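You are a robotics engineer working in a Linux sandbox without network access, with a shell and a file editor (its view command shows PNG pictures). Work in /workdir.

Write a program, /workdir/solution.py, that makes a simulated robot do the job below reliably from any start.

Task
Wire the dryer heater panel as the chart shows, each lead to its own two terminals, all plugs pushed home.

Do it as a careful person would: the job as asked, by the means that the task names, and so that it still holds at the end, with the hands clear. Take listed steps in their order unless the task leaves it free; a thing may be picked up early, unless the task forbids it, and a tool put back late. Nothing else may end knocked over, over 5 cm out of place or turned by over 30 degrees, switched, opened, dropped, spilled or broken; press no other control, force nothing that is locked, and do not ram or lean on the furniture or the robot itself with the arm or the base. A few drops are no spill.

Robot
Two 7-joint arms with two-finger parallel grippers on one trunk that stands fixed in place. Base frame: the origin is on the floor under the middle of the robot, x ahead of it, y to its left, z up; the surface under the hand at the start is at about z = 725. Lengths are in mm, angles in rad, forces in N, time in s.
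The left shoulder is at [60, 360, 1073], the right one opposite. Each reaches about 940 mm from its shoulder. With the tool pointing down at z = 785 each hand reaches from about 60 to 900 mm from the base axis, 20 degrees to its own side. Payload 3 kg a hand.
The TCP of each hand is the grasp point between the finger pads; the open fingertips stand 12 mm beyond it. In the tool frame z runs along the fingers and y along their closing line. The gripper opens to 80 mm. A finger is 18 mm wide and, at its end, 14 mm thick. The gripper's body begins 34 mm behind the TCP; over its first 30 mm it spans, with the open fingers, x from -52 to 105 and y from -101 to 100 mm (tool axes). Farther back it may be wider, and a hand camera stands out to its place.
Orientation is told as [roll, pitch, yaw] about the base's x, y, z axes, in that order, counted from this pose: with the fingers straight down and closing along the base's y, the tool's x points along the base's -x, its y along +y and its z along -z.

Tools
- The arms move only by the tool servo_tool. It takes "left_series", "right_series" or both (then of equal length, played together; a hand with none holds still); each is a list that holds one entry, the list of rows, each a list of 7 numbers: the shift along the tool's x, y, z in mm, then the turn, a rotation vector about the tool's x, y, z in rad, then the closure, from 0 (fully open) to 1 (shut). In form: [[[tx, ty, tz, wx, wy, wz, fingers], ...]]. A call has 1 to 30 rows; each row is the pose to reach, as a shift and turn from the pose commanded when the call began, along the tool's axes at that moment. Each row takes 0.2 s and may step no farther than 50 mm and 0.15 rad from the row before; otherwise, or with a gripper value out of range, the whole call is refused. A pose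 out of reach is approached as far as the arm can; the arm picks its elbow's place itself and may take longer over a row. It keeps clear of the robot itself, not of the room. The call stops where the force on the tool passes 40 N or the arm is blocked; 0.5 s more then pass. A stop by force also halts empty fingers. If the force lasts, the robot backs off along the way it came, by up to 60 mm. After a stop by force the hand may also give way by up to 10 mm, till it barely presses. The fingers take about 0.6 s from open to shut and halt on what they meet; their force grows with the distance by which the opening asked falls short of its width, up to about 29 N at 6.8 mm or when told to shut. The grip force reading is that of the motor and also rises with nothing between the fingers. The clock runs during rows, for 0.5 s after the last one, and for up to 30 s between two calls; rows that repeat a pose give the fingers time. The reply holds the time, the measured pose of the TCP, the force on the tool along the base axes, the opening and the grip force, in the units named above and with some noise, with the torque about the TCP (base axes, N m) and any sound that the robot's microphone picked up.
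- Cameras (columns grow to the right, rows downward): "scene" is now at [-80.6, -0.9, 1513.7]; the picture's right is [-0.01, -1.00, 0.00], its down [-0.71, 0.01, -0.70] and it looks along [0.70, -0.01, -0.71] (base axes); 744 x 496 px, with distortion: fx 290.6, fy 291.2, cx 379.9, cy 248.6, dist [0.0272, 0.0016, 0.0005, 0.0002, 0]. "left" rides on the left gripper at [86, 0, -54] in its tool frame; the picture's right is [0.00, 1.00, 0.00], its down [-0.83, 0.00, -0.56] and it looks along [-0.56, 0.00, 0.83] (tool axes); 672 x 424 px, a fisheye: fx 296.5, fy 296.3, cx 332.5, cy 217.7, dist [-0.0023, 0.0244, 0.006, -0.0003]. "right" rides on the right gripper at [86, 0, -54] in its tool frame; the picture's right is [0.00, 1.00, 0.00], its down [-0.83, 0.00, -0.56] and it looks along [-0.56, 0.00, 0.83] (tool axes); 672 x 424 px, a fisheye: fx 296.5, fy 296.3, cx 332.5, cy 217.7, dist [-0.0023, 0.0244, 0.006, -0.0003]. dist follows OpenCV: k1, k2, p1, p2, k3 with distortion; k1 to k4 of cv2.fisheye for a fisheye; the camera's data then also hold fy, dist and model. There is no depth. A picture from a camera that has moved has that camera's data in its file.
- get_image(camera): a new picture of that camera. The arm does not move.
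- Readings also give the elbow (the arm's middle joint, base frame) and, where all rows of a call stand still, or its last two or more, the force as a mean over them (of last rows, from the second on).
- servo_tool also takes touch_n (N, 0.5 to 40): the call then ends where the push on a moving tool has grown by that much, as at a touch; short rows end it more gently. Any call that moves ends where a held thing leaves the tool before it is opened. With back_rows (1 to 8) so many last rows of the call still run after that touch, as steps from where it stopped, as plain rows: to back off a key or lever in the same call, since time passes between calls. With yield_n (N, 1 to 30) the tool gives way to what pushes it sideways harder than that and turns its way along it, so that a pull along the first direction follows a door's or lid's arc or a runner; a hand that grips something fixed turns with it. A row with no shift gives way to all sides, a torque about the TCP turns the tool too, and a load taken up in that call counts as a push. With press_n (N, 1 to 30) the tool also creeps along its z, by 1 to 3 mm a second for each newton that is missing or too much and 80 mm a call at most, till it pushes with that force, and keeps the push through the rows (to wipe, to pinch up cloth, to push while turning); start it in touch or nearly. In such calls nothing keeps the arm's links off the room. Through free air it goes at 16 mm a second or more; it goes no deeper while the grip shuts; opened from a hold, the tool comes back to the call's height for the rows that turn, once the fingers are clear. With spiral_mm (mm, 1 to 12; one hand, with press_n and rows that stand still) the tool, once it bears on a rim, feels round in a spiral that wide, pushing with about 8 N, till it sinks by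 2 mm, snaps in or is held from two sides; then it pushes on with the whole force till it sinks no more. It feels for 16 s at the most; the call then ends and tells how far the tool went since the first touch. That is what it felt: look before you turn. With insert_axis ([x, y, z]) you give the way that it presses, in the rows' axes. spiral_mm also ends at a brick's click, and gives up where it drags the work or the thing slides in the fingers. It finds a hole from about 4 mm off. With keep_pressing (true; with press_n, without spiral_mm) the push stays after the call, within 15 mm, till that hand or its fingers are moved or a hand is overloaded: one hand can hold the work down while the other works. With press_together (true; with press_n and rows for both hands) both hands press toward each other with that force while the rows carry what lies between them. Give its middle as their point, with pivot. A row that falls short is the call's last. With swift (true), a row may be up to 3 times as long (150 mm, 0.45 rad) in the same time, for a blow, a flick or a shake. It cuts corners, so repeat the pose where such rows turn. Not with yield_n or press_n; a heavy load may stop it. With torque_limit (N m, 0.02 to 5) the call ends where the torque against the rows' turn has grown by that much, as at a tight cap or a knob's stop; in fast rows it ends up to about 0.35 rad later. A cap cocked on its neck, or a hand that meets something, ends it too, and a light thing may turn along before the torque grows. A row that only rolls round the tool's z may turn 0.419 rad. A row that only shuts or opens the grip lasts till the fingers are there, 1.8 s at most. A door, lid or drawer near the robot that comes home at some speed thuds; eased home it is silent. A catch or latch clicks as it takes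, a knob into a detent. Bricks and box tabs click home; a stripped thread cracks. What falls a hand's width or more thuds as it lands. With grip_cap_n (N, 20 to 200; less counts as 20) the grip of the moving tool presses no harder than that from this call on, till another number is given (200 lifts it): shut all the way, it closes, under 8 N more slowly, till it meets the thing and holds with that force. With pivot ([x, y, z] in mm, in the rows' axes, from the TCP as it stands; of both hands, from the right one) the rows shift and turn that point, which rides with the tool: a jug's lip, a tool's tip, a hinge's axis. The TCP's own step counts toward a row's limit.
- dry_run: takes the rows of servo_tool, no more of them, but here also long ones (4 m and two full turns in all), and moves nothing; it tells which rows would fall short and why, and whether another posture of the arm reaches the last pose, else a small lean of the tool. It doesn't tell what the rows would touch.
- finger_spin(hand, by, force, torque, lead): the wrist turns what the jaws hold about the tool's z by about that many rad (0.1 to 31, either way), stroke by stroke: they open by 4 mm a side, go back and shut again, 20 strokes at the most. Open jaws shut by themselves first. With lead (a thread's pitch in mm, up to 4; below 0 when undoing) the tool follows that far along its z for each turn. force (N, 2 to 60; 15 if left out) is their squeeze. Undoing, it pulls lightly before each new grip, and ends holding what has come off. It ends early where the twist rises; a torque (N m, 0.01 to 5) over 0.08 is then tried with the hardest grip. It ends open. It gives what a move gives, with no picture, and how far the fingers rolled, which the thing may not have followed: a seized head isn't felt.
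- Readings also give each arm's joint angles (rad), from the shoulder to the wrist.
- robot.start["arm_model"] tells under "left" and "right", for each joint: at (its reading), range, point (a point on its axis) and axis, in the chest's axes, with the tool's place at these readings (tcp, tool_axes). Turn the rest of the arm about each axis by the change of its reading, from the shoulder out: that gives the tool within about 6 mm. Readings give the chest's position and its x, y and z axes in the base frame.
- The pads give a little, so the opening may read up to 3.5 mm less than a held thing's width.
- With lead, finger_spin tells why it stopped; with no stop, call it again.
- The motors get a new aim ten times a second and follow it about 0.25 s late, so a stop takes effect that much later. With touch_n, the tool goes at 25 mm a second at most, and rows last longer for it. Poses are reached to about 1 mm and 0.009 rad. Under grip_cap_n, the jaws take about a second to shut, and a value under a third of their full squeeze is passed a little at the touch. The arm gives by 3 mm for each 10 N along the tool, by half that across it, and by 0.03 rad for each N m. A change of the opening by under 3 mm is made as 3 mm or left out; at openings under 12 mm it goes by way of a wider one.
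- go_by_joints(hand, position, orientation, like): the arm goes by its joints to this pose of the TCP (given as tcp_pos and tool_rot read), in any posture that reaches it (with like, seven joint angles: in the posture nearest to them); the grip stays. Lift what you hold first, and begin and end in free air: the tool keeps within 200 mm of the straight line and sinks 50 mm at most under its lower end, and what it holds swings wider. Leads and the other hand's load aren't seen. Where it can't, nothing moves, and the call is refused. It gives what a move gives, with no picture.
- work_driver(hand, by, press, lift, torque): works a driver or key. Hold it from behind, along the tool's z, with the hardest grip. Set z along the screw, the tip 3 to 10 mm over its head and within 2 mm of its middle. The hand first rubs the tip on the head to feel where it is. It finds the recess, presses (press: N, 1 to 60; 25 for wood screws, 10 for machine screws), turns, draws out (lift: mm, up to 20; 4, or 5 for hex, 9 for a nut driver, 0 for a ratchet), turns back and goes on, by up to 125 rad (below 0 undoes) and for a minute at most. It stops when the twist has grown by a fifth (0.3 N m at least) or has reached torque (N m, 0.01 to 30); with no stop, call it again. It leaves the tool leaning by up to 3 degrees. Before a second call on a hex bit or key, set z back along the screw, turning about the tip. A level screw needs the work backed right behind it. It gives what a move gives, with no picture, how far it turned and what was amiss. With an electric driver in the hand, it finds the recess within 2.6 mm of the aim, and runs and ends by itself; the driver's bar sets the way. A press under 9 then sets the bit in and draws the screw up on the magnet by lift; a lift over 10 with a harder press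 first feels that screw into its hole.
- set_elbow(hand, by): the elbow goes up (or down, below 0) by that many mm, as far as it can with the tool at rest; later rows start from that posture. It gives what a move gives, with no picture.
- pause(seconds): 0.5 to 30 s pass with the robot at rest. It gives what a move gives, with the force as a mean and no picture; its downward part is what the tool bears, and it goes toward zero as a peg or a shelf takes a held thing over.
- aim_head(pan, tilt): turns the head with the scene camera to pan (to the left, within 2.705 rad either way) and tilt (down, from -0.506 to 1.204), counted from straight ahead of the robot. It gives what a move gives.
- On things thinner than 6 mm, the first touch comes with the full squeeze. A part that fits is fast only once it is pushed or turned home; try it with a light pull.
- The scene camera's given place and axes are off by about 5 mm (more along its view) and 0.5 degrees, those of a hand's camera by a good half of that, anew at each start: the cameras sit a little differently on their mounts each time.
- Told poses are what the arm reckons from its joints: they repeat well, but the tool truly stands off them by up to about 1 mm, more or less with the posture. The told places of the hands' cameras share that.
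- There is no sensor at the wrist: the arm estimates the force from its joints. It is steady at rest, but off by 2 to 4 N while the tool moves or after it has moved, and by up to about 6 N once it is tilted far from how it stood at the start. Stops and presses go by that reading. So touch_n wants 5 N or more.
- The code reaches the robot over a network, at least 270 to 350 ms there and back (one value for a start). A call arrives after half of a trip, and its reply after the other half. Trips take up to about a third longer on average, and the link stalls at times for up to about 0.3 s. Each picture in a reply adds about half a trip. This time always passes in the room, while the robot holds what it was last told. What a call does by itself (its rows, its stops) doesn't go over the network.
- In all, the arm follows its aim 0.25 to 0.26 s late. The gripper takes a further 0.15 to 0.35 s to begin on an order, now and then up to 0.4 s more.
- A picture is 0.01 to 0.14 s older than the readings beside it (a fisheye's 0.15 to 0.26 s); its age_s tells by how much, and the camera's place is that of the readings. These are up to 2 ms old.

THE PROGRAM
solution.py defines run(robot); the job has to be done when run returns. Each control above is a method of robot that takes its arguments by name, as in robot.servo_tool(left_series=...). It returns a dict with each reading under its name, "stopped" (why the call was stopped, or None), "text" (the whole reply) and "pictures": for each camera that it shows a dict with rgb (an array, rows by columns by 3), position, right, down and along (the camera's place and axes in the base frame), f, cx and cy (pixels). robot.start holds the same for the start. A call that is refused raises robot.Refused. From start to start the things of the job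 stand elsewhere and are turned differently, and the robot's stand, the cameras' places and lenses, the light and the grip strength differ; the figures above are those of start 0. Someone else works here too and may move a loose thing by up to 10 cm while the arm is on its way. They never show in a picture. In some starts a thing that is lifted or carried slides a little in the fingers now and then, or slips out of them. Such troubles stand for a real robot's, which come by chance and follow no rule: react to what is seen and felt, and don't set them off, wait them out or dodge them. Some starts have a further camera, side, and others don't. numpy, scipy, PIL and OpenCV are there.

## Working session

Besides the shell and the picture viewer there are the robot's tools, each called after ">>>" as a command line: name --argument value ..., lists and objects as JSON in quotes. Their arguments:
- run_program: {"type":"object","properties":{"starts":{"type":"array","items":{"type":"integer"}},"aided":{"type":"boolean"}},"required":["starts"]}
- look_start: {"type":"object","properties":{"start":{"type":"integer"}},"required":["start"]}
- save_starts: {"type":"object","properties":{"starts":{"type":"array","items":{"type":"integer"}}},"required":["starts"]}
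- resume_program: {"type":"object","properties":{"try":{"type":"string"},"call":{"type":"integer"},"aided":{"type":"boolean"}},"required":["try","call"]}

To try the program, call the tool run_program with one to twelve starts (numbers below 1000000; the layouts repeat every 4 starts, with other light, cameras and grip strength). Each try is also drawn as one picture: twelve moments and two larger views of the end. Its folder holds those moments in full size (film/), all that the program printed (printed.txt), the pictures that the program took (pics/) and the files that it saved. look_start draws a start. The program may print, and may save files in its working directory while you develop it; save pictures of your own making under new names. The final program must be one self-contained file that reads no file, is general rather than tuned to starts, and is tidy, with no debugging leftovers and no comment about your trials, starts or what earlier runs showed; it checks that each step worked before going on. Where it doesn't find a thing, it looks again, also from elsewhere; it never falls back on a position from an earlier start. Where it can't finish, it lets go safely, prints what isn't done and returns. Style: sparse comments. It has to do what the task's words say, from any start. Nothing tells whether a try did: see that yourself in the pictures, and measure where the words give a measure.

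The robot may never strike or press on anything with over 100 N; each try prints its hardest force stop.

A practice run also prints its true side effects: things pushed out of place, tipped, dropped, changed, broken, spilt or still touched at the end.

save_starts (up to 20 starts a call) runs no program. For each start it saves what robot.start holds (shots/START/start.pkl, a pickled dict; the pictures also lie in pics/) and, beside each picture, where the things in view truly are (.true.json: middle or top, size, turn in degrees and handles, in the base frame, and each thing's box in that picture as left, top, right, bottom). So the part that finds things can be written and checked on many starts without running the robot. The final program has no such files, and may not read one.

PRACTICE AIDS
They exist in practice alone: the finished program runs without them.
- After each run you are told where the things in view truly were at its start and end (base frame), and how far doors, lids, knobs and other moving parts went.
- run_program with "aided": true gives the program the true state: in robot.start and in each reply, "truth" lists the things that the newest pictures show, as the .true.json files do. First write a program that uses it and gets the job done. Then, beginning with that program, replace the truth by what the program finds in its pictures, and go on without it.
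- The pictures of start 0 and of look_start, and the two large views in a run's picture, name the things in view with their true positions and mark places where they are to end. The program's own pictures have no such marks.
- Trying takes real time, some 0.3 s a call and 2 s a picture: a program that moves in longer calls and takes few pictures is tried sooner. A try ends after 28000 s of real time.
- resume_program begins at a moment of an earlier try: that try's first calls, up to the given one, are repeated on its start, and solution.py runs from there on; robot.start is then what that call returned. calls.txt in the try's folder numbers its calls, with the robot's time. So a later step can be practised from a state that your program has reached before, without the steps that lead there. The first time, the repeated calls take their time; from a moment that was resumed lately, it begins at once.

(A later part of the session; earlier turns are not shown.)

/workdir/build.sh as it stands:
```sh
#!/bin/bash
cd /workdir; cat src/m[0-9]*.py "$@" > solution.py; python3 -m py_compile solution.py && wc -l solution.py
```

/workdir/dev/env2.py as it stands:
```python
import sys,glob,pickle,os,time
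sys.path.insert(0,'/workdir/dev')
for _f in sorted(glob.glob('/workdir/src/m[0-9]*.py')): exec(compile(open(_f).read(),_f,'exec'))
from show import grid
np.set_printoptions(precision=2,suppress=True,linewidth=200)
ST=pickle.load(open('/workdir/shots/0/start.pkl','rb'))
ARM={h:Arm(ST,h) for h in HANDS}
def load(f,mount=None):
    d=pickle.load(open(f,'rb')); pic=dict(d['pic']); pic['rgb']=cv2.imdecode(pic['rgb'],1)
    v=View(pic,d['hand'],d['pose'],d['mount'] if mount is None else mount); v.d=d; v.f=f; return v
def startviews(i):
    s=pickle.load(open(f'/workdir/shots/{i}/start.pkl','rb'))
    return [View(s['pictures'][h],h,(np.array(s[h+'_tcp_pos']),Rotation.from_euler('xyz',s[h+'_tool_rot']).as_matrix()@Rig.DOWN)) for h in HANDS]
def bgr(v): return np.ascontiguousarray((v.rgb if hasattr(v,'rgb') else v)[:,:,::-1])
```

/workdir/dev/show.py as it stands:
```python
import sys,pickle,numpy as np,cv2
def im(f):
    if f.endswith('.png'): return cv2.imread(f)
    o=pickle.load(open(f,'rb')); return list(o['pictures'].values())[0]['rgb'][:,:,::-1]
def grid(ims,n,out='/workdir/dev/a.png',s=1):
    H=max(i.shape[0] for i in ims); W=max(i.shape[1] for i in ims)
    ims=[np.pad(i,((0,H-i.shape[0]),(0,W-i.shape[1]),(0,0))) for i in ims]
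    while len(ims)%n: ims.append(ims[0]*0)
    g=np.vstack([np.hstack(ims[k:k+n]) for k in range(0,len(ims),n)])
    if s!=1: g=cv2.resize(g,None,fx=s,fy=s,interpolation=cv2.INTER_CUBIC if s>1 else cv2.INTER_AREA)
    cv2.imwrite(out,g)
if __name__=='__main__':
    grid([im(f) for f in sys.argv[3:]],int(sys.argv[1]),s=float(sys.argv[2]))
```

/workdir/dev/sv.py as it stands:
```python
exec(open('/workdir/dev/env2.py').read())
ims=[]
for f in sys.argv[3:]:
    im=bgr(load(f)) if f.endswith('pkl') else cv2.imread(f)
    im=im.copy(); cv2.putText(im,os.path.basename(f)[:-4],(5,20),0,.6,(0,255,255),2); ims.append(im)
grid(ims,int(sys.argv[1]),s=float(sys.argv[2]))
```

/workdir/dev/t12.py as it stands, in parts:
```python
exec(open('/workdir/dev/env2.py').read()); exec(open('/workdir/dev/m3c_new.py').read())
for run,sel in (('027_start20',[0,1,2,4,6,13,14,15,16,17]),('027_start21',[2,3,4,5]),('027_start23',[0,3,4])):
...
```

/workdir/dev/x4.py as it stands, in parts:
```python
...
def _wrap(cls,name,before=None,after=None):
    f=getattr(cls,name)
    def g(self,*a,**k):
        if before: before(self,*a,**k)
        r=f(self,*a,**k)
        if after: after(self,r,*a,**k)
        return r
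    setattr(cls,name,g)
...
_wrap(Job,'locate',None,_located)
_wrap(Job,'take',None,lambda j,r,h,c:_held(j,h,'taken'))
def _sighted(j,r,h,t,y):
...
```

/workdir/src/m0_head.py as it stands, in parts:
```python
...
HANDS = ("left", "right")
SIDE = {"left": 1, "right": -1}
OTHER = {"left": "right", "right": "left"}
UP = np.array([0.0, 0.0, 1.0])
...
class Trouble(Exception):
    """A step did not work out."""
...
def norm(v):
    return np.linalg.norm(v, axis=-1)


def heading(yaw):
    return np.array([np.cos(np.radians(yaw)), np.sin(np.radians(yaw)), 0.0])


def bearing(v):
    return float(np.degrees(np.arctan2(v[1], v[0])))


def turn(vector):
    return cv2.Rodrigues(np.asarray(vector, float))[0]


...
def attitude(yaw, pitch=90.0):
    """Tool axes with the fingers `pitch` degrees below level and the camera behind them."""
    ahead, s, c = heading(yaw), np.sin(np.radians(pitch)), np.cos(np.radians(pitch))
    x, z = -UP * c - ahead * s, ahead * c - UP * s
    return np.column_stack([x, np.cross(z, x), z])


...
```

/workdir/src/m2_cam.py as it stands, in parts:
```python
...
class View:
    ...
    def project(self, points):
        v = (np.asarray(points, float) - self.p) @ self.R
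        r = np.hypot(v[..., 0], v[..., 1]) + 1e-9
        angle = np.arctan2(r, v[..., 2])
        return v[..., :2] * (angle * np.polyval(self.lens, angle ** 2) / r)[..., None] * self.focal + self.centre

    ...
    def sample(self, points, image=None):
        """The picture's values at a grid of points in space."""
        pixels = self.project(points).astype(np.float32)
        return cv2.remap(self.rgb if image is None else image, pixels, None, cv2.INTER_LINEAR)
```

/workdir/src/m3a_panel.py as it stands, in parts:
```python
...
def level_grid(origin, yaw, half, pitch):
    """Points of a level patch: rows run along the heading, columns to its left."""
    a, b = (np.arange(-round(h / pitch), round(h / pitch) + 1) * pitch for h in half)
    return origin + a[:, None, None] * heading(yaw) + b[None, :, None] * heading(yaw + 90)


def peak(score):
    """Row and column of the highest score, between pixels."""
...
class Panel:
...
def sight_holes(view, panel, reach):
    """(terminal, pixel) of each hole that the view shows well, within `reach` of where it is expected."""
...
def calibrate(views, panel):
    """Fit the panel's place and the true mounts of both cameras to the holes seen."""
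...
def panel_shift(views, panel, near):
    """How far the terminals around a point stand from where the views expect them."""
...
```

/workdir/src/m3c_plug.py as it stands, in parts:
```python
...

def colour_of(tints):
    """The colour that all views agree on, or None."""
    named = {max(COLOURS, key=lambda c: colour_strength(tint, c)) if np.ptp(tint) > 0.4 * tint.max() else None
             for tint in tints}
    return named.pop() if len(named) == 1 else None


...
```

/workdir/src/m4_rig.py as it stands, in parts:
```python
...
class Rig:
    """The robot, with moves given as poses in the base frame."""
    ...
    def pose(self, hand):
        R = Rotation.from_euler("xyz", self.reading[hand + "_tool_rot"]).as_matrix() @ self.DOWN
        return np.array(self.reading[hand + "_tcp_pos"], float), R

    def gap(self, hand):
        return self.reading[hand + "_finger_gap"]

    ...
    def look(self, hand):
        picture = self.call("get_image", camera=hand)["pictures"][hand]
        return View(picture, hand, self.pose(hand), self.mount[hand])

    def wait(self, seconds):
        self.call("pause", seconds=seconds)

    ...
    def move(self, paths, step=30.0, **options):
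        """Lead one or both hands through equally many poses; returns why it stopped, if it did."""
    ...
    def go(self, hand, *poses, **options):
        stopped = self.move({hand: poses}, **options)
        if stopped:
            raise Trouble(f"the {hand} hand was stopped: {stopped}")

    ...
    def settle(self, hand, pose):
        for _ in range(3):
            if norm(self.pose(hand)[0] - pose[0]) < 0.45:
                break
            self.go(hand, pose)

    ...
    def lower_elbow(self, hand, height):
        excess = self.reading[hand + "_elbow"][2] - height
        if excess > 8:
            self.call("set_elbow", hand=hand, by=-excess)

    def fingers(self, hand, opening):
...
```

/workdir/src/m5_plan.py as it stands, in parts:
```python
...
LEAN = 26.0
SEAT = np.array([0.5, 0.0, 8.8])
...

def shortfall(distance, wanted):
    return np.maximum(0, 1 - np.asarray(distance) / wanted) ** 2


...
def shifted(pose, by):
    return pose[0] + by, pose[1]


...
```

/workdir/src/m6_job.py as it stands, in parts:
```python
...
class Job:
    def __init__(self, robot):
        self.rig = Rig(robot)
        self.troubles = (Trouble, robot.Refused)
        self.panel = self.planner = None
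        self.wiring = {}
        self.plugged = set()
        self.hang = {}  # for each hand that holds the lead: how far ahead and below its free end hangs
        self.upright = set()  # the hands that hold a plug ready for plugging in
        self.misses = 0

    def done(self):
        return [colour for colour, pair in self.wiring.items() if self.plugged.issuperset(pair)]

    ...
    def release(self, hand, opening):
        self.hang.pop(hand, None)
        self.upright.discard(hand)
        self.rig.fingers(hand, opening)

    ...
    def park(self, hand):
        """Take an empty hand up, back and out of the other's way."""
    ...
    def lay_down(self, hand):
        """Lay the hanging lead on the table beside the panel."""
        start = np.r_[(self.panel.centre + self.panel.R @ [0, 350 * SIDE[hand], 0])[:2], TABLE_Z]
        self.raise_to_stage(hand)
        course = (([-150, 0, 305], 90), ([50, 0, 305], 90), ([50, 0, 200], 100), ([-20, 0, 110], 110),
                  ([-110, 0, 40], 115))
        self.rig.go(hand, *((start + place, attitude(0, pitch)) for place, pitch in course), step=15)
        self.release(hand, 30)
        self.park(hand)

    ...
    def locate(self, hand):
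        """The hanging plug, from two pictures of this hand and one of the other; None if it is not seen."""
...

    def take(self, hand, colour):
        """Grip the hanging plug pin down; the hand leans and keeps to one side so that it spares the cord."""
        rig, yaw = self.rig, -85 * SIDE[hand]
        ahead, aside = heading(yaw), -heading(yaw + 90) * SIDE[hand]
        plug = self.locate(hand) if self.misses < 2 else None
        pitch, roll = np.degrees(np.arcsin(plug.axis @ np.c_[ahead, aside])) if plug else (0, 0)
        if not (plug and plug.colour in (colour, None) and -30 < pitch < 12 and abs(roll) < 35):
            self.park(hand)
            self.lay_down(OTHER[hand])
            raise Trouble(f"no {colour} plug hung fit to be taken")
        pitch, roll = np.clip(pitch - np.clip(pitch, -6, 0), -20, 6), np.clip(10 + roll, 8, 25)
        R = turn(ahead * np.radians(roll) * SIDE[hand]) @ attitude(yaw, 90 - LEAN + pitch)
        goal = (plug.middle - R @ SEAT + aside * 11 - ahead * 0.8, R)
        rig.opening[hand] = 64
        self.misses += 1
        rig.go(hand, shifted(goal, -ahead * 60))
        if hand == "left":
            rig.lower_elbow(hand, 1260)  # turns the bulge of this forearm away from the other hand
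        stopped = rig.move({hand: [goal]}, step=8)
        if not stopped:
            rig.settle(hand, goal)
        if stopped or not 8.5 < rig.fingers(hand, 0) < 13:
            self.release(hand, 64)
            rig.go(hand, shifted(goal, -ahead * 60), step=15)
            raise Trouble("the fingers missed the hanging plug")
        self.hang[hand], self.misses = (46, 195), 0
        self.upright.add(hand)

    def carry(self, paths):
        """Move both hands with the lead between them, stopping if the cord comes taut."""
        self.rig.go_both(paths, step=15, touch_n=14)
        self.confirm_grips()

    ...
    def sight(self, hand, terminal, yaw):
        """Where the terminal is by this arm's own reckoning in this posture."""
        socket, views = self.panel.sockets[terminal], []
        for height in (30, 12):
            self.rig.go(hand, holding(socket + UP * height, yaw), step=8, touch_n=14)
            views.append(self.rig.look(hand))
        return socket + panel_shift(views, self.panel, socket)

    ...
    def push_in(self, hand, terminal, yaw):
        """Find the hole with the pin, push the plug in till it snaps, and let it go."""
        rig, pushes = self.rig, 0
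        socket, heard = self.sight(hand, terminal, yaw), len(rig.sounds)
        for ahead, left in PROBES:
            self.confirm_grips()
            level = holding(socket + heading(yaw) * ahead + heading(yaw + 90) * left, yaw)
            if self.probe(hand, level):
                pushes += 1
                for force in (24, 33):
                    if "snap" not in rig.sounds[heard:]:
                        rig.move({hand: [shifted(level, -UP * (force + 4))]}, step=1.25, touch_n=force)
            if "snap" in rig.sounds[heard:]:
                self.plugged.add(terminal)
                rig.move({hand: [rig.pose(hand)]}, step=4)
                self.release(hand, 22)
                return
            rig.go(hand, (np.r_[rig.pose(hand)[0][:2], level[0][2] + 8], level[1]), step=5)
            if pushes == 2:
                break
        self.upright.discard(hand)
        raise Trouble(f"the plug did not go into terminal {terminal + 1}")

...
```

View /workdir/dev/a.png

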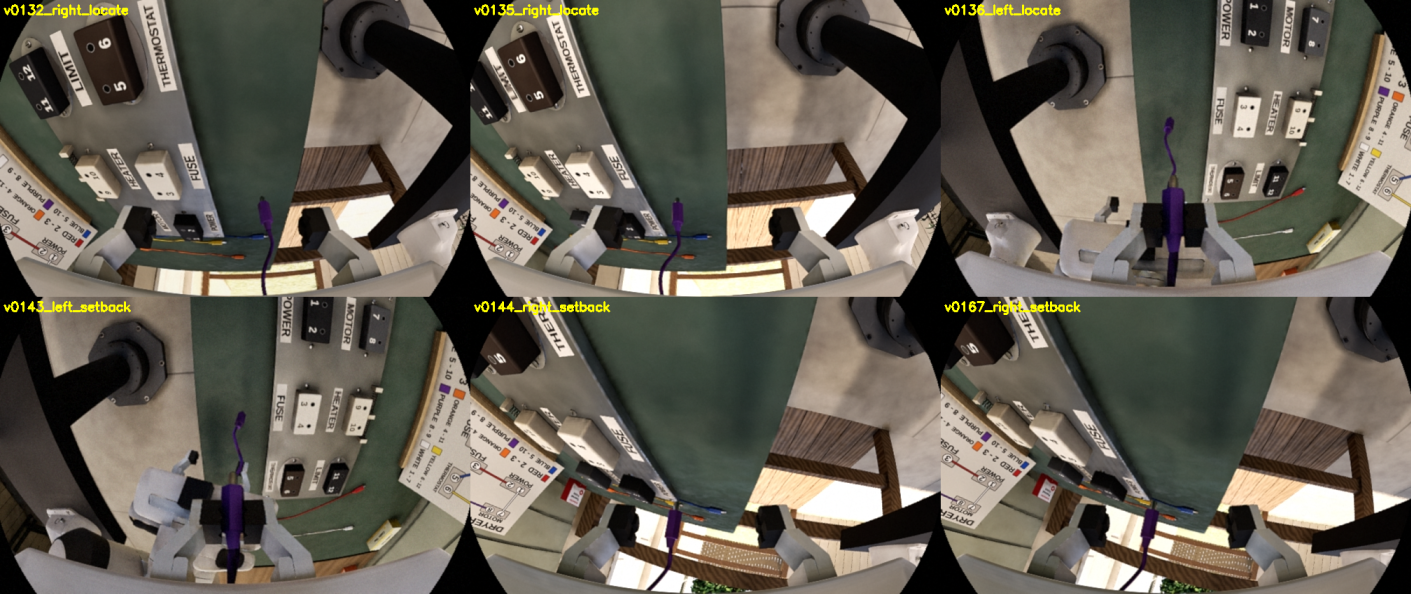

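```bash
cd /workdir; cat > dev/x8.py <<'EOF'
def run(robot):
    rig=Rig(robot); rig.note='purple'; h='right'
    def show(tag):
        rig.look(h,tag); T=[t for t in rig.truth if t['name']=='purple plug']; p,R=rig.pose(h)
        t=min(T,key=lambda t:norm(t['centre']-p)); print(tag,rig.gap(h),'tool',R.T@(t['centre']-p),t['tilt'],p,Rotation.from_matrix(R@Rig.DOWN).as_euler('xyz',True))
        rig.look('left',tag)
    show('a')
    for o in (40,28,20,14,0):
        rig.fingers(h,o); show('o%d'%o)
EOF
./build.sh src/dbg.py dev/x8.py
```

```text
1361 solution.py
```

>>> resume_program --try "runs/031_start20" --call 139 --aided true

```text
start 20: the program ran to its end; ended at 330 s after 17 calls; force stops 1, the hardest at 40 N; side effects: heater purple lead a is still touched; heater purple lead b is still touched; heater purple lead is still touched; picture: runs/032_start20/film.png
truly, at the start (base frame, mm): red lead middle [766.0, -244.0, 728.0]; red plug middle [640.0, -283.0, 730.0], turned -173.0 degrees; red plug middle [882.0, -177.0, 730.0], turned -150.0 degrees; orange lead middle [742.0, 393.0, 728.0]; orange plug middle [609.0, 413.0, 730.0], turned 178.0 degrees; orange plug middle [875.0, 374.0, 730.0], turned 164.0 degrees; yellow lead middle [787.0, 302.0, 728.0]; yellow plug middle [652.0, 296.0, 730.0], turned -171.0 degrees; yellow plug middle [921.0, 309.0, 730.0], turned 176.0 degrees; blue lead middle [694.0, 272.0, 728.0]; blue plug middle [559.0, 267.0, 730.0], turned -170.0 degrees; blue plug middle [828.0, 278.0, 730.0], turned 177.0 degrees; purple lead middle [790.0, -241.0, 729.0]; purple plug middle [658.0, -212.0, 730.0], turned 160.0 degrees; purple plug middle [923.0, -261.0, 730.0], turned -174.0 degrees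; white lead middle [792.0, -363.0, 728.0]
truly, at the end (base frame, mm): red lead middle [766.0, -242.0, 728.0]; red plug middle [639.0, -283.0, 730.0], turned -169.0 degrees; red plug middle [883.0, -177.0, 730.0], turned -153.0 degrees; orange lead middle [742.0, 393.0, 728.0]; orange plug middle [609.0, 413.0, 730.0], turned 178.0 degrees; orange plug middle [875.0, 374.0, 730.0], turned 164.0 degrees; yellow lead middle [787.0, 302.0, 728.0]; yellow plug middle [652.0, 296.0, 730.0], turned -171.0 degrees; yellow plug middle [921.0, 309.0, 730.0], turned 176.0 degrees; blue lead middle [694.0, 272.0, 728.0]; blue plug middle [559.0, 267.0, 730.0], turned -170.0 degrees; blue plug middle [828.0, 278.0, 730.0], turned 177.0 degrees; purple lead middle [568.0, 38.0, 925.0]; purple plug middle [569.0, 42.0, 799.0], turned 101.0 degrees; purple plug middle [567.0, 78.0, 980.0], turned 73.0 degrees; white lead middle [792.0, -363.0, 728.0]
a 64.0 tool [ -6.4 -11.6  17.9] 8 [546.4  30.4 808.6] [-16.1 -26.6  92.2]
o40 40.0 tool [ -6.4 -11.6  17.9] 8 [546.4  30.4 808.6] [-16.1 -26.6  92.2]
o28 28.1 tool [-6.7 -4.8 16. ] 6 [546.4  30.4 808.6] [-16.1 -26.6  92.2]
o20 19.9 tool [-6.7 -3.9 15.8] 6 [546.4  30.4 808.6] [-16.1 -26.6  92.2]
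o14 13.9 tool [-7.7  0.1 15.2] 6 [546.4  30.4 808.6] [-16.1 -26.6  92.2]
o0 0.0 tool [ -3.  -19.3  19.5] 7 [546.4  30.4 808.6] [-16.1 -26.6  92.2]
```

```bash
cd /workdir; ls runs/032_start20/*.pkl; python3 dev/sv.py 2 1 runs/032_start20/v0001* runs/032_start20/v0002*; ls runs/032_start20/film
```

```text
runs/032_start20/v0001_right_a.pkl
runs/032_start20/v0002_left_a.pkl
runs/032_start20/v0004_right_o40.pkl
runs/032_start20/v0005_left_o40.pkl
runs/032_start20/v0007_right_o28.pkl
runs/032_start20/v0008_left_o28.pkl
runs/032_start20/v0010_right_o20.pkl
runs/032_start20/v0011_left_o20.pkl
runs/032_start20/v0013_right_o14.pkl
runs/032_start20/v0014_left_o14.pkl
runs/032_start20/v0016_right_o0.pkl
runs/032_start20/v0017_left_o0.pkl
00_0s.png
01_20s.png
02_43s.png
03_64s.png
04_85s.png
05_103s.png
06_132s.png
07_156s.png
08_185s.png
09_237s.png
10_290s.png
11_330s.png
```

View /workdir/dev/a.png

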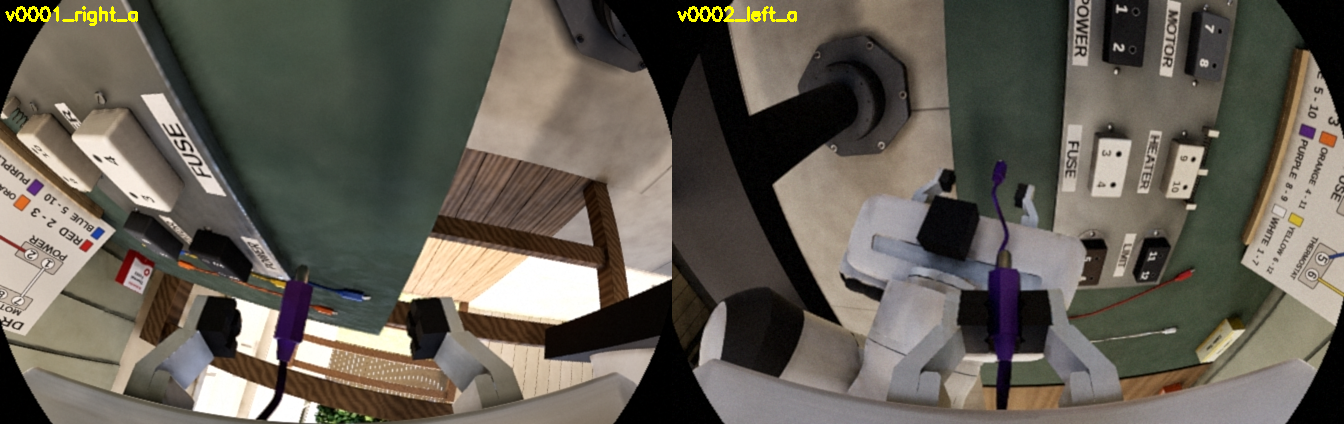

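View /workdir/runs/032_start20/film.png

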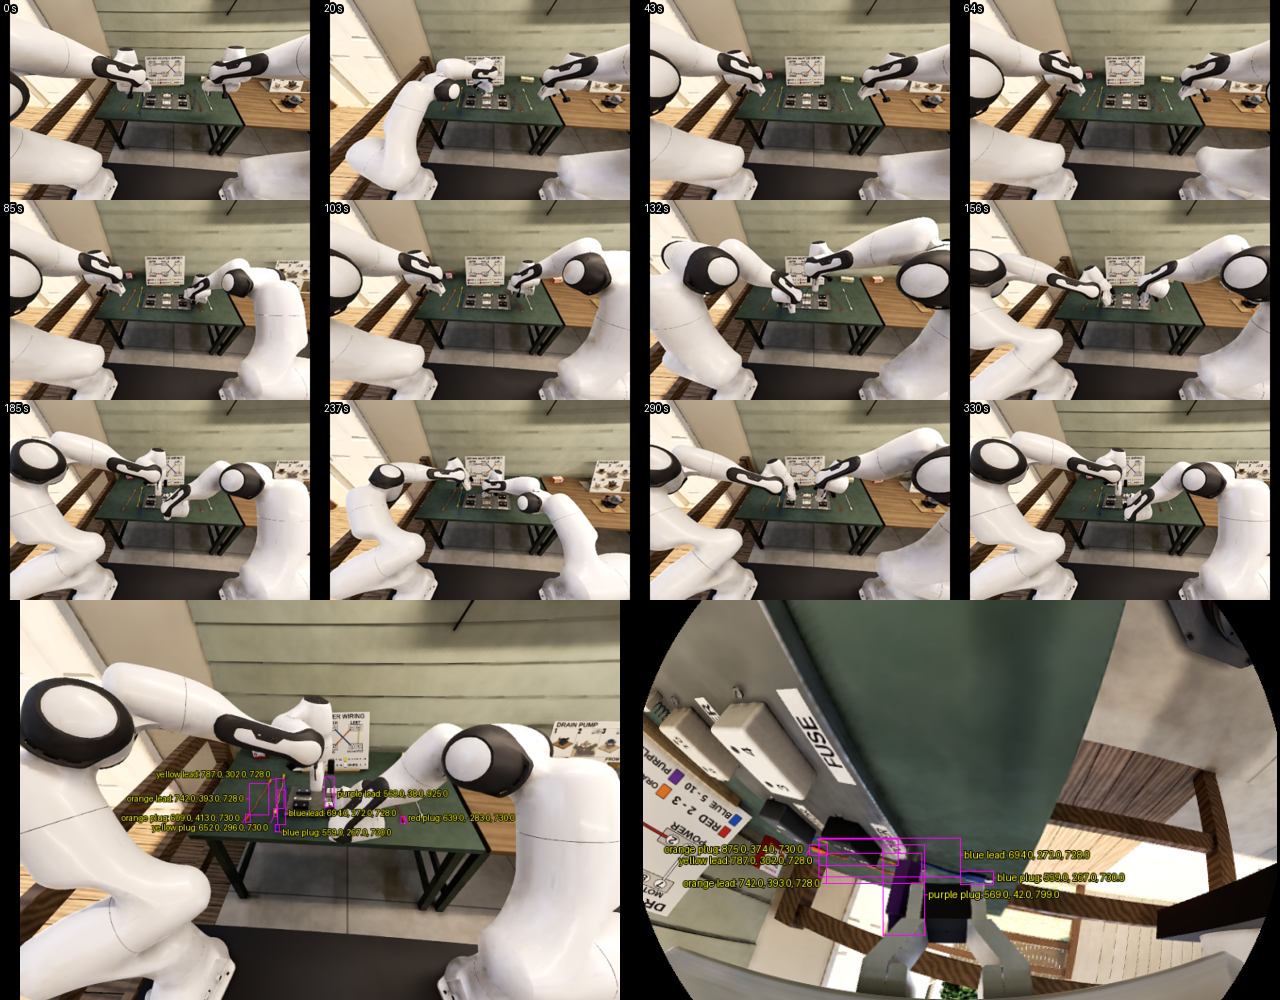

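```bash
cd /workdir; cat > dev/t13.py <<'EOF'
exec(open('/workdir/dev/env2.py').read())
TRUE=Panel([740,29.5,761.5],0)
def recal(run):
    c='runs/%s/cal.pk'%run
    if os.path.exists(c): return Panel(*pickle.load(open(c,'rb')))
    vs=[load(f,np.zeros(6)) for f in sorted(glob.glob('runs/%s/*survey*'%run))[2:]]
    p,m=calibrate(vs,TRUE); pickle.dump((p.centre,p.yaw),open(c,'wb')); return p
def symmetry(v):
    y=np.arange(-34,34.01,.2); z=np.arange(-22,13,.5)
    pts=v.pose[0]+np.stack(np.broadcast_arrays(9.,y[None,:],z[:,None]),-1)@v.pose[1].T
    g=np.log(v.sample(pts).mean(-1).astype(np.float32)+15); g=cv2.GaussianBlur(g,(0,0),1.5); e=np.abs(np.gradient(g,axis=1)); e=np.tanh(e/ e.mean()/2).astype(np.float32)
    s=cv2.matchTemplate(e,np.ascontiguousarray(e[:,::-1][:,50:-50]),cv2.TM_CCOEFF_NORMED)
    return (peak(s)[1]-50)*.1
def patch(v,lo=-24,hi=12,w=14):
    p,R=v.pose; y=np.arange(-w,w+.01,.2); z=np.arange(lo,hi,.5)
    return v.sample(p+R@SEAT+z[:,None,None]*UP+y[None,:,None]*R[:,1])
def sym2(vs,lo,hi,w=13):
    s=0
    for v in vs:
        g=cv2.GaussianBlur(np.log(patch(v,lo,hi,w).astype(np.float32)+15),(0,0),1.2); e=np.gradient(g,axis=1)
        e=np.tanh(e/np.abs(e).mean()/2).astype(np.float32)
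        s=s+cv2.matchTemplate(e,np.ascontiguousarray(-e[:,::-1][:,30:-30]),cv2.TM_CCOEFF_NORMED)
    return (peak(s)[1]-30)*.1
if __name__=='__main__':
  rows=[]; ims=[]
  for run in sys.argv[1:]:
    panel=recal(run); fs=sorted(glob.glob('runs/%s/v*'%run))
    for i,f in enumerate(fs):
        if 'hover' not in f: continue
        v=load(f); vs=[load(g) for g in fs[i-2:i]]; p,R=v.pose
        T=[t for t in v.d['truth'] if t['name']==v.d['note']+' plug']
        if not T: continue
        t=min(T,key=lambda t:norm(t['centre']-p))
        if norm(t['centre']-p)>30: continue
        k=norm(panel.sockets-p).argmin(); left=R[:,1]
        seen=panel.sockets[k]+panel_shift(vs,panel,panel.sockets[k])
        e=(seen-TRUE.sockets[k])@left+(t['centre']-p)@left
        r=[e,e-symmetry(v),e-sym2(vs,-21,12),e-sym2(vs,-21,-3),e-sym2(vs,-10,12),e-sym2(vs,-14,0)]
        rows.append(r); ims.append(bgr(patch(v,-30,20,16))[::-1])
        if np.abs(r).max()>1.3: print(run,f[-21:-10],k+1,v.d['note'],np.round(r,1))
  rows=np.array(rows); print(len(rows),'mean',rows.mean(0),'sd',rows.std(0),'max',np.abs(rows).max(0))
  grid([cv2.resize(i,(96,150)) for i in ims[:56]],14,s=1)
EOF
python3 dev/t13.py 031_start2{0,1,2,3} 027_start2{0,1,2,3}
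```

```text
031_start20 v0099_right 9 purple [2.3 1.  1.6 0.7 1.6 0.8]
031_start20 /v0368_left 10 blue [-0.   0.1  1.1  1.1  1.1 -2.7]
031_start20 v0551_right 2 red [2.3 0.3 1.  0.3 1.  1.1]
031_start21 v0392_right 2 red [1.4 0.7 0.9 0.9 0.9 0.9]
031_start21 v0492_right 11 orange [1.9 0.1 0.3 0.3 0.3 0.3]
031_start21 v0595_right 12 yellow [ 1.4 -0.2  0.   0.1  0.   0.1]
031_start22 /v0102_left 8 purple [-0.2 -0.2 -0.9 -2.6 -1.   0.3]
031_start22 v0406_right 2 red [ 1.   0.5  1.3 -0.5  0.2  0.3]
031_start22 /v0424_left 3 red [1.5 0.8 0.6 0.6 0.5 0.4]
031_start23 /v0656_left 4 orange [1.6 0.8 1.  1.  1.1 1. ]
027_start20 v0087_right 9 purple [2.2 0.6 2.6 2.7 2.5 2.7]
027_start20 /v0109_left 8 purple [-0.   0.4 -1.5  0.2 -1.1 -0. ]
027_start20 v0183_right 10 blue [2.2 0.6 1.5 1.6 1.4 1.4]
027_start20 v0262_right 10 blue [1.8 0.1 2.1 2.  1.  2. ]
027_start20 v0501_right 1 white [4.2 2.2 4.4 4.5 4.2 4.6]
027_start20 v0583_right 1 white [3.8 2.3 1.9 4.3 3.3 4.3]
027_start20 v0672_right 1 white [6.  3.6 6.6 5.4 6.7 6.8]
027_start21 /v0414_left 5 blue [-0.1  0.4 -1.3 -3.  -1.3 -1.3]
027_start21 v0573_right 11 orange [ 0.  -1.4 -1.1 -0.9 -1.1 -1. ]
027_start21 /v0585_left 4 orange [-0.7  0.1 -1.9 -1.9 -1.9 -1.9]
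027_start22 /v0191_left 5 blue [ 0.7  0.2  0.4 -1.8  0.5  0.6]
027_start22 v0426_right 11 orange [-1.7 -1.2 -1.2 -1.2 -1.3 -1.3]
027_start22 v0513_right 12 yellow [-0.6  0.  -0.1 -1.7 -0.1 -1.5]
027_start22 /v0522_left 6 yellow [ 0.3 -0.3  0.9 -2.7  0.9  0.9]
027_start23 /v0189_left 5 blue [ 0.   0.3  1.  -1.6  1.   1.1]
027_start23 /v0584_left 2 red [1.1 0.7 1.9 1.1 1.9 1.9]
027_start23 v0658_right 11 orange [-1.5 -0.7 -0.5 -0.4 -0.5 -0.3]
027_start23 /v0765_left 6 yellow [-0.4 -1.2  0.5 -3.4  0.5  0.5]
73 mean [0.52 0.2  0.38 0.19 0.36 0.4 ] sd [1.24 0.74 1.2  1.42 1.21 1.32] max [5.95 3.65 6.61 5.45 6.67 6.75]
```

View /workdir/dev/a.png

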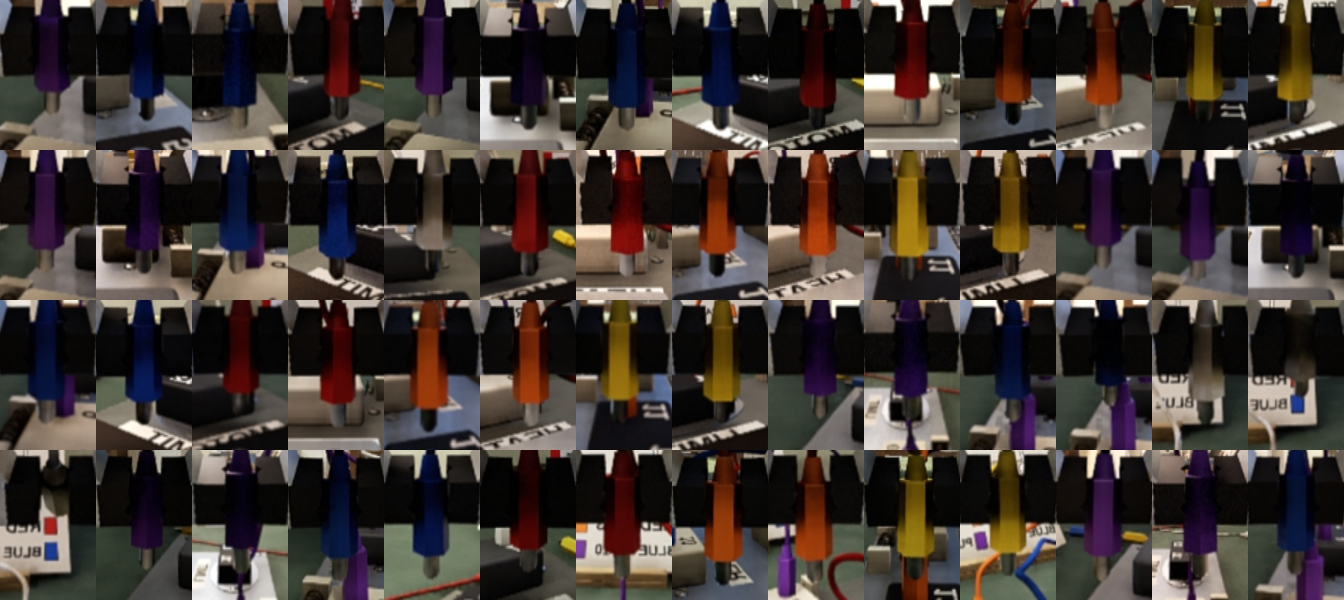

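```bash
cd /workdir; python3 - <<'EOF'
import re
def sub(f,a,b):
    s=open(f).read(); assert s.count(a)==1,(f,a,s.count(a)); open(f,'w').write(s.replace(a,b))
sub('src/m3c_plug.py','''def colour_of(tints):''','''def drift(before, after, point):
    """How far a plug at this point has moved on the level, between two views from one place above it."""
    plug, around = (view.sample(level_grid(point, 0, half, 0.5)) for view, half in ((before, (10, 18)), (after, (18, 34))))
    score = cv2.matchTemplate(around, plug, cv2.TM_CCOEFF_NORMED)
    return np.r_[peak(score) * 0.5 - [8, 16], 0]


def finger_offset(view):
    """How far to the left of the TCP the camera sees the middle between the shut fingers."""
    across, along = np.meshgrid(np.arange(-34, 34.01, 0.2), np.arange(-22, 13, 0.5))
    face = view.pose[0] + np.stack([np.full_like(along, 9), across, along], -1) @ view.pose[1].T
    shade = cv2.GaussianBlur(np.log(view.sample(face).mean(-1).astype(np.float32) + 15), (0, 0), 1.5)
    edges = np.abs(np.gradient(shade, axis=1))
    edges = np.tanh(edges / edges.mean() / 2)
    return (peak(cv2.matchTemplate(edges, edges[:, -51:49:-1].copy(), cv2.TM_CCOEFF_NORMED))[1] - 50) * 0.1


def colour_of(tints):''')
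sub('src/m6_job.py','''        self.misses = 0

    def done''','''        self.misses = 0
        self.offsets = {hand: [] for hand in HANDS}

    def done''')
sub('src/m6_job.py','''        return socket + panel_shift(views, self.panel, socket)''','''        self.offsets[hand] += map(finger_offset, views)
        return socket + panel_shift(views, self.panel, socket) - heading(yaw + 90) * np.median(self.offsets[hand])''')
sub('src/m6_job.py','''        """Where the terminal is by this arm's own reckoning in this posture."""''','''        """Where to aim at the terminal, by what the camera shows of it and of the fingers."""''')
sub('src/m6_job.py','''                for force in (24, 33):
                    if "snap" not in rig.sounds[heard:]:
                        rig.move({hand: [shifted(level, -UP * (force + 4))]}, step=1.25, touch_n=force)
''','''                for force in (24, 33):
                    rig.move({hand: [shifted(level, -UP * (force + 4))]}, step=1.25, touch_n=force)
                    if "snap" in rig.sounds[heard:]:
                        break
''')
EOF
cat > dev/t14.py <<'EOF'
exec(open('/workdir/dev/env2.py').read())
a=load('runs/031_start20/v0136_left_locate.pkl'); 
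for f in ('runs/032_start20/v0002_left_a.pkl','runs/031_start20/v0143_left_setback.pkl','runs/032_start20/v0005_left_o40.pkl'):
    b=load(f,a.d['mount']); print(drift(a,b,np.array([559.8,33.5,801])))
for run in ('031_start20','031_start21','031_start22','031_start23'):
    for h in HANDS:
        print(run,h,np.array([finger_offset(load(f)) for f in sorted(glob.glob('runs/%s/*%s_sight*'%(run,h)))]).round(1))
EOF
python3 dev/t14.py
```

```text
[0.   6.49 0.  ]
[ 8.   -4.46  0.  ]
[-0.54  7.21  0.  ]
031_start20 left [-0.2 -0.1 -0.2 -0.3]
031_start20 right [1.5 1.4 0.9 0.9 1.4 1.6 2.2 1.9]
031_start21 left [ 0.5  0.3 -0.1  0.2  0.7  0.4 -0.1  0.  -0.3 -0.3  0.2 -0.2]
031_start21 right [ 1.1  1.   1.4  1.1  0.1 -0.2  0.6  0.7  1.9  1.8  1.6  1.7]
031_start22 left [0.2 0.  0.4 0.1 0.5 0.  0.9 0.8 0.7 0.4 0.8 0.9]
031_start22 right [-0.3 -0.7 -0.4 -0.7  0.9  0.5  0.7  0.4 -0.5 -0.9 -0.8 -1.1]
031_start23 left [-0.1  0.2  0.8  0.1  0.1 -0.2  1.   0.7  0.8  0.8  0.7  0.9]
031_start23 right [-0.3 -0.3 -0.  -0.4 -0.7 -0.5  0.5  0.5  0.4  0.4 -1.2 -1.1 -1.1 -1.3]
```

```bash
cd /workdir; cat > dev/t15.py <<'EOF'
import sys; runs=sys.argv[1:]; __name__='x'
exec(open('/workdir/dev/t13.py').read())
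rows=[]
for run in runs:
    panel=recal(run); fs=sorted(glob.glob('runs/%s/v*'%run)); off={h:[] for h in HANDS}
    for i,f in enumerate(fs):
        if 'hover' not in f: continue
        v=load(f); vs=[load(g) for g in fs[i-2:i]]; p,R=v.pose
        now=[finger_offset(u) for u in vs]; off[v.hand]+=now
        T=[t for t in v.d['truth'] if t['name']==v.d['note']+' plug']
        if not T or v.d['note']=='white': continue
        t=min(T,key=lambda t:norm(t['centre']-p))
        if norm(t['centre']-p)>30: continue
        k=norm(panel.sockets-p).argmin(); left=R[:,1]
        seen=panel.sockets[k]+panel_shift(vs,panel,panel.sockets[k])
        e=(seen-TRUE.sockets[k])@left+(t['centre']-p)@left
        rows.append([e,e-np.mean(now),e-np.median(off[v.hand]),e-(np.mean(now)+np.mean(off[v.hand]))/2])
rows=np.array(rows); print(len(rows),'mean',rows.mean(0),'sd',rows.std(0),'max',np.abs(rows).max(0))
EOF
python3 dev/t15.py 031_start2{0,1,2,3} 027_start2{0,1,2,3}
```

```text
69 mean [0.33 0.08 0.12 0.1 ] sd [0.9  0.76 0.82 0.77] max [2.29 1.83 1.82 1.76]
```

```bash
cd /workdir; cat > dev/t15.py <<'EOF'
import sys; runs=sys.argv[1:]; __name__='x'
exec(open('/workdir/dev/t13.py').read())
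def ps(holes,near,a,b,pr):
    def errors(shift):
        return np.r_[np.ravel([(view.project(socket + shift) - pixel) / (a + norm(socket - near) / b) for view, socket, pixel in holes]), shift / pr]
    return optimize.least_squares(errors, np.zeros(3), loss="soft_l1", f_scale=2.0).x
rows=[]; ah=[]
for run in runs:
    panel=recal(run); fs=sorted(glob.glob('runs/%s/v*'%run))
    for i,f in enumerate(fs):
        if 'hover' not in f: continue
        v=load(f); vs=[load(g) for g in fs[i-2:i]]; p,R=v.pose
        now=np.mean([finger_offset(u) for u in vs])
        T=[t for t in v.d['truth'] if t['name']==v.d['note']+' plug']
        if not T or v.d['note']=='white': continue
        t=min(T,key=lambda t:norm(t['centre']-p))
        if norm(t['centre']-p)>30: continue
        k=norm(panel.sockets-p).argmin(); left=R[:,1]; near=panel.sockets[k]
        holes = [(view, panel.sockets[j], pixel) for view in vs for j, pixel in sight_holes(view, panel, 6) if norm(panel.sockets[j] - near) < 120]
        e=[(near+s-TRUE.sockets[k])@left+(t['centre']-p)@left-now for s in (np.zeros(3),ps(holes,near,.5,100,1.2),ps(holes,near,.3,30,1.2),ps(holes,near,.3,10,2))]
        rows.append(e); n=sum(norm(s-near)<1 for _,s,_ in holes)
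        if abs(e[1])>1.1: print(run,v.hand,k+1,'n',n,len(holes),np.round(e,1),round(now,1),left.round(1))
rows=np.array(rows); print(len(rows),'mean',rows.mean(0),'sd',rows.std(0),'max',np.abs(rows).max(0))
EOF
python3 dev/t15.py 031_start2{0,1,2,3} 027_start2{0,1,2,3}
```

```text
027_start20 right 9 n 1 3 [2.2 1.6 1.5 1.5] 0.6 [-0.9  0.3  0. ]
027_start20 left 8 n 0 1 [-2.2 -1.6 -1.9 -2.1] 1.6 [ 1.  0. -0.]
027_start20 right 10 n 1 4 [2.1 1.8 1.8 1.8] 0.4 [-1.   0.2  0. ]
027_start20 right 10 n 0 2 [1.7 1.4 1.6 1.6] 0.4 [-1.   0.2  0. ]
027_start21 left 8 n 0 1 [-1.4 -1.4 -1.4 -1.4] 1.2 [ 1. -0.  0.]
027_start21 right 2 n 1 2 [-0.8 -1.1 -1.2 -1.2] 0.9 [-0.5  0.9 -0. ]
027_start21 left 4 n 0 0 [-1.7 -1.7 -1.7 -1.7] 1.0 [-0.5  0.9 -0. ]
027_start22 right 3 n 0 1 [1.3 1.2 1.2 1.2] 0.0 [-0.  1.  0.]
027_start22 right 11 n 1 2 [-1.8 -1.7 -1.7 -1.7] -0.1 [-0.9 -0.3  0. ]
027_start23 left 2 n 0 1 [1.6 1.8 1.7 1.6] -0.8 [0.8 0.6 0. ]
69 mean [0.08 0.08 0.08 0.08] sd [0.81 0.76 0.77 0.77] max [2.18 1.83 1.91 2.06]
```

```bash
cd /workdir; python3 dev/t15.py 031_start2{0,1,2,3}; python3 - <<'EOF'
def sub(f,a,b):
    s=open(f).read(); assert s.count(a)==1,(f,a,s.count(a)); open(f,'w').write(s.replace(a,b))
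f='src/m6_job.py'
sub(f,'''        self.offsets = {hand: [] for hand in HANDS}
''','')
sub(f,'''        self.offsets[hand] += map(finger_offset, views)
        return socket + panel_shift(views, self.panel, socket) - heading(yaw + 90) * np.median(self.offsets[hand])''','''        offset = np.mean([finger_offset(view) for view in views])
        return socket + panel_shift(views, self.panel, socket) - heading(yaw + 90) * offset''')
s=open(f).read()
a=s.index('    def take(self'); b=s.index('    def carry(self')
s=s[:a]+'''    def reach_for(self, hand, plug, pitch, roll):
        """Put the open fingers round the hanging plug, leaning and keeping to one side to spare the cord.

        Returns by how much the gripper has pushed the plug away by its cord.
        """
        rig, (ahead, aside) = self.rig, approach(hand)
        R = turn(ahead * np.radians(roll) * SIDE[hand]) @ attitude(bearing(ahead), 90 - LEAN + pitch)
        goal = (plug.middle - R @ SEAT + aside * 11 - ahead * 0.8, R)
        if norm(rig.pose(hand)[0] - goal[0]) > 20:
            rig.go(hand, shifted(goal, -ahead * 60))
            if hand == "left":
                rig.lower_elbow(hand, 1260)  # turns the bulge of this forearm away from the other hand
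        rig.go(hand, goal, step=8)
        rig.settle(hand, goal)
        rig.wait(1.5)
        return drift(plug.views[-1], rig.look(OTHER[hand]), plug.middle) @ ahead

    def take(self, hand, colour):
        """Grip the hanging plug pin down."""
        rig, (ahead, aside) = self.rig, approach(hand)
        plug = self.locate(hand) if self.misses < 3 else None
        pitch, roll = np.degrees(np.arcsin(plug.axis @ np.c_[ahead, aside])) if plug else (0, 0)
        if not (plug and plug.colour in (colour, None) and -30 < pitch < 12 and abs(roll) < 35):
            self.park(hand)
            self.lay_down(OTHER[hand])
            raise Trouble(f"no {colour} plug hung fit to be taken")
        pitch, roll = np.clip(pitch - np.clip(pitch, -6, 0), -20, 6), np.clip(10 + roll, 8, 25)
        rig.opening[hand] = 64
        self.misses += 1
        try:
            for _ in range(3):
                pushed = self.reach_for(hand, plug, pitch, roll)
                pitch = max(pitch - pushed, -24)
                if pushed < 2:
                    break
            if not 8.5 < rig.fingers(hand, 0) < 13:
                raise Trouble("the fingers missed the hanging plug")
        except Trouble:
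            self.release(hand, 64)
            rig.go(hand, shifted(rig.pose(hand), -ahead * 60), step=15)
            raise
        self.hang[hand], self.misses = (46, 195), 0
        self.upright.add(hand)

'''+s[b:]
open(f,'w').write(s)
sub('src/m5_plan.py','''def shortfall(''','''def approach(hand):
    """The way that a hand goes to a hanging plug, and the side of it that the hand keeps to."""
    yaw = -85 * SIDE[hand]
    return heading(yaw), -heading(yaw + 90) * SIDE[hand]


def shortfall(''')
sub(f,'''        course = (([-150, 0, 305], 90), ([50, 0, 305], 90), ([50, 0, 200], 100), ([-20, 0, 110], 110),
                  ([-110, 0, 40], 115))''','''        course = (([-150, 0, 305], 90), ([110, 0, 305], 95), ([110, 0, 200], 100), ([50, 0, 110], 110),
                  ([-40, 0, 35], 115))''')
sub('dev/x4.py','''_wrap(Job,'take',None''','''_wrap(Job,'reach_for',None,lambda j,r,h,p,pi,ro:print('   pushed %.1f pitch %.1f roll %.0f'%(r,pi,ro)))
_wrap(Job,'take',None''')
EOF
./build.sh src/dbg.py dev/x4.py
```

```text
35 mean [0.08 0.16 0.15 0.15] sd [0.49 0.35 0.35 0.36] max [1.64 0.83 0.77 0.78]
1460 solution.py
```

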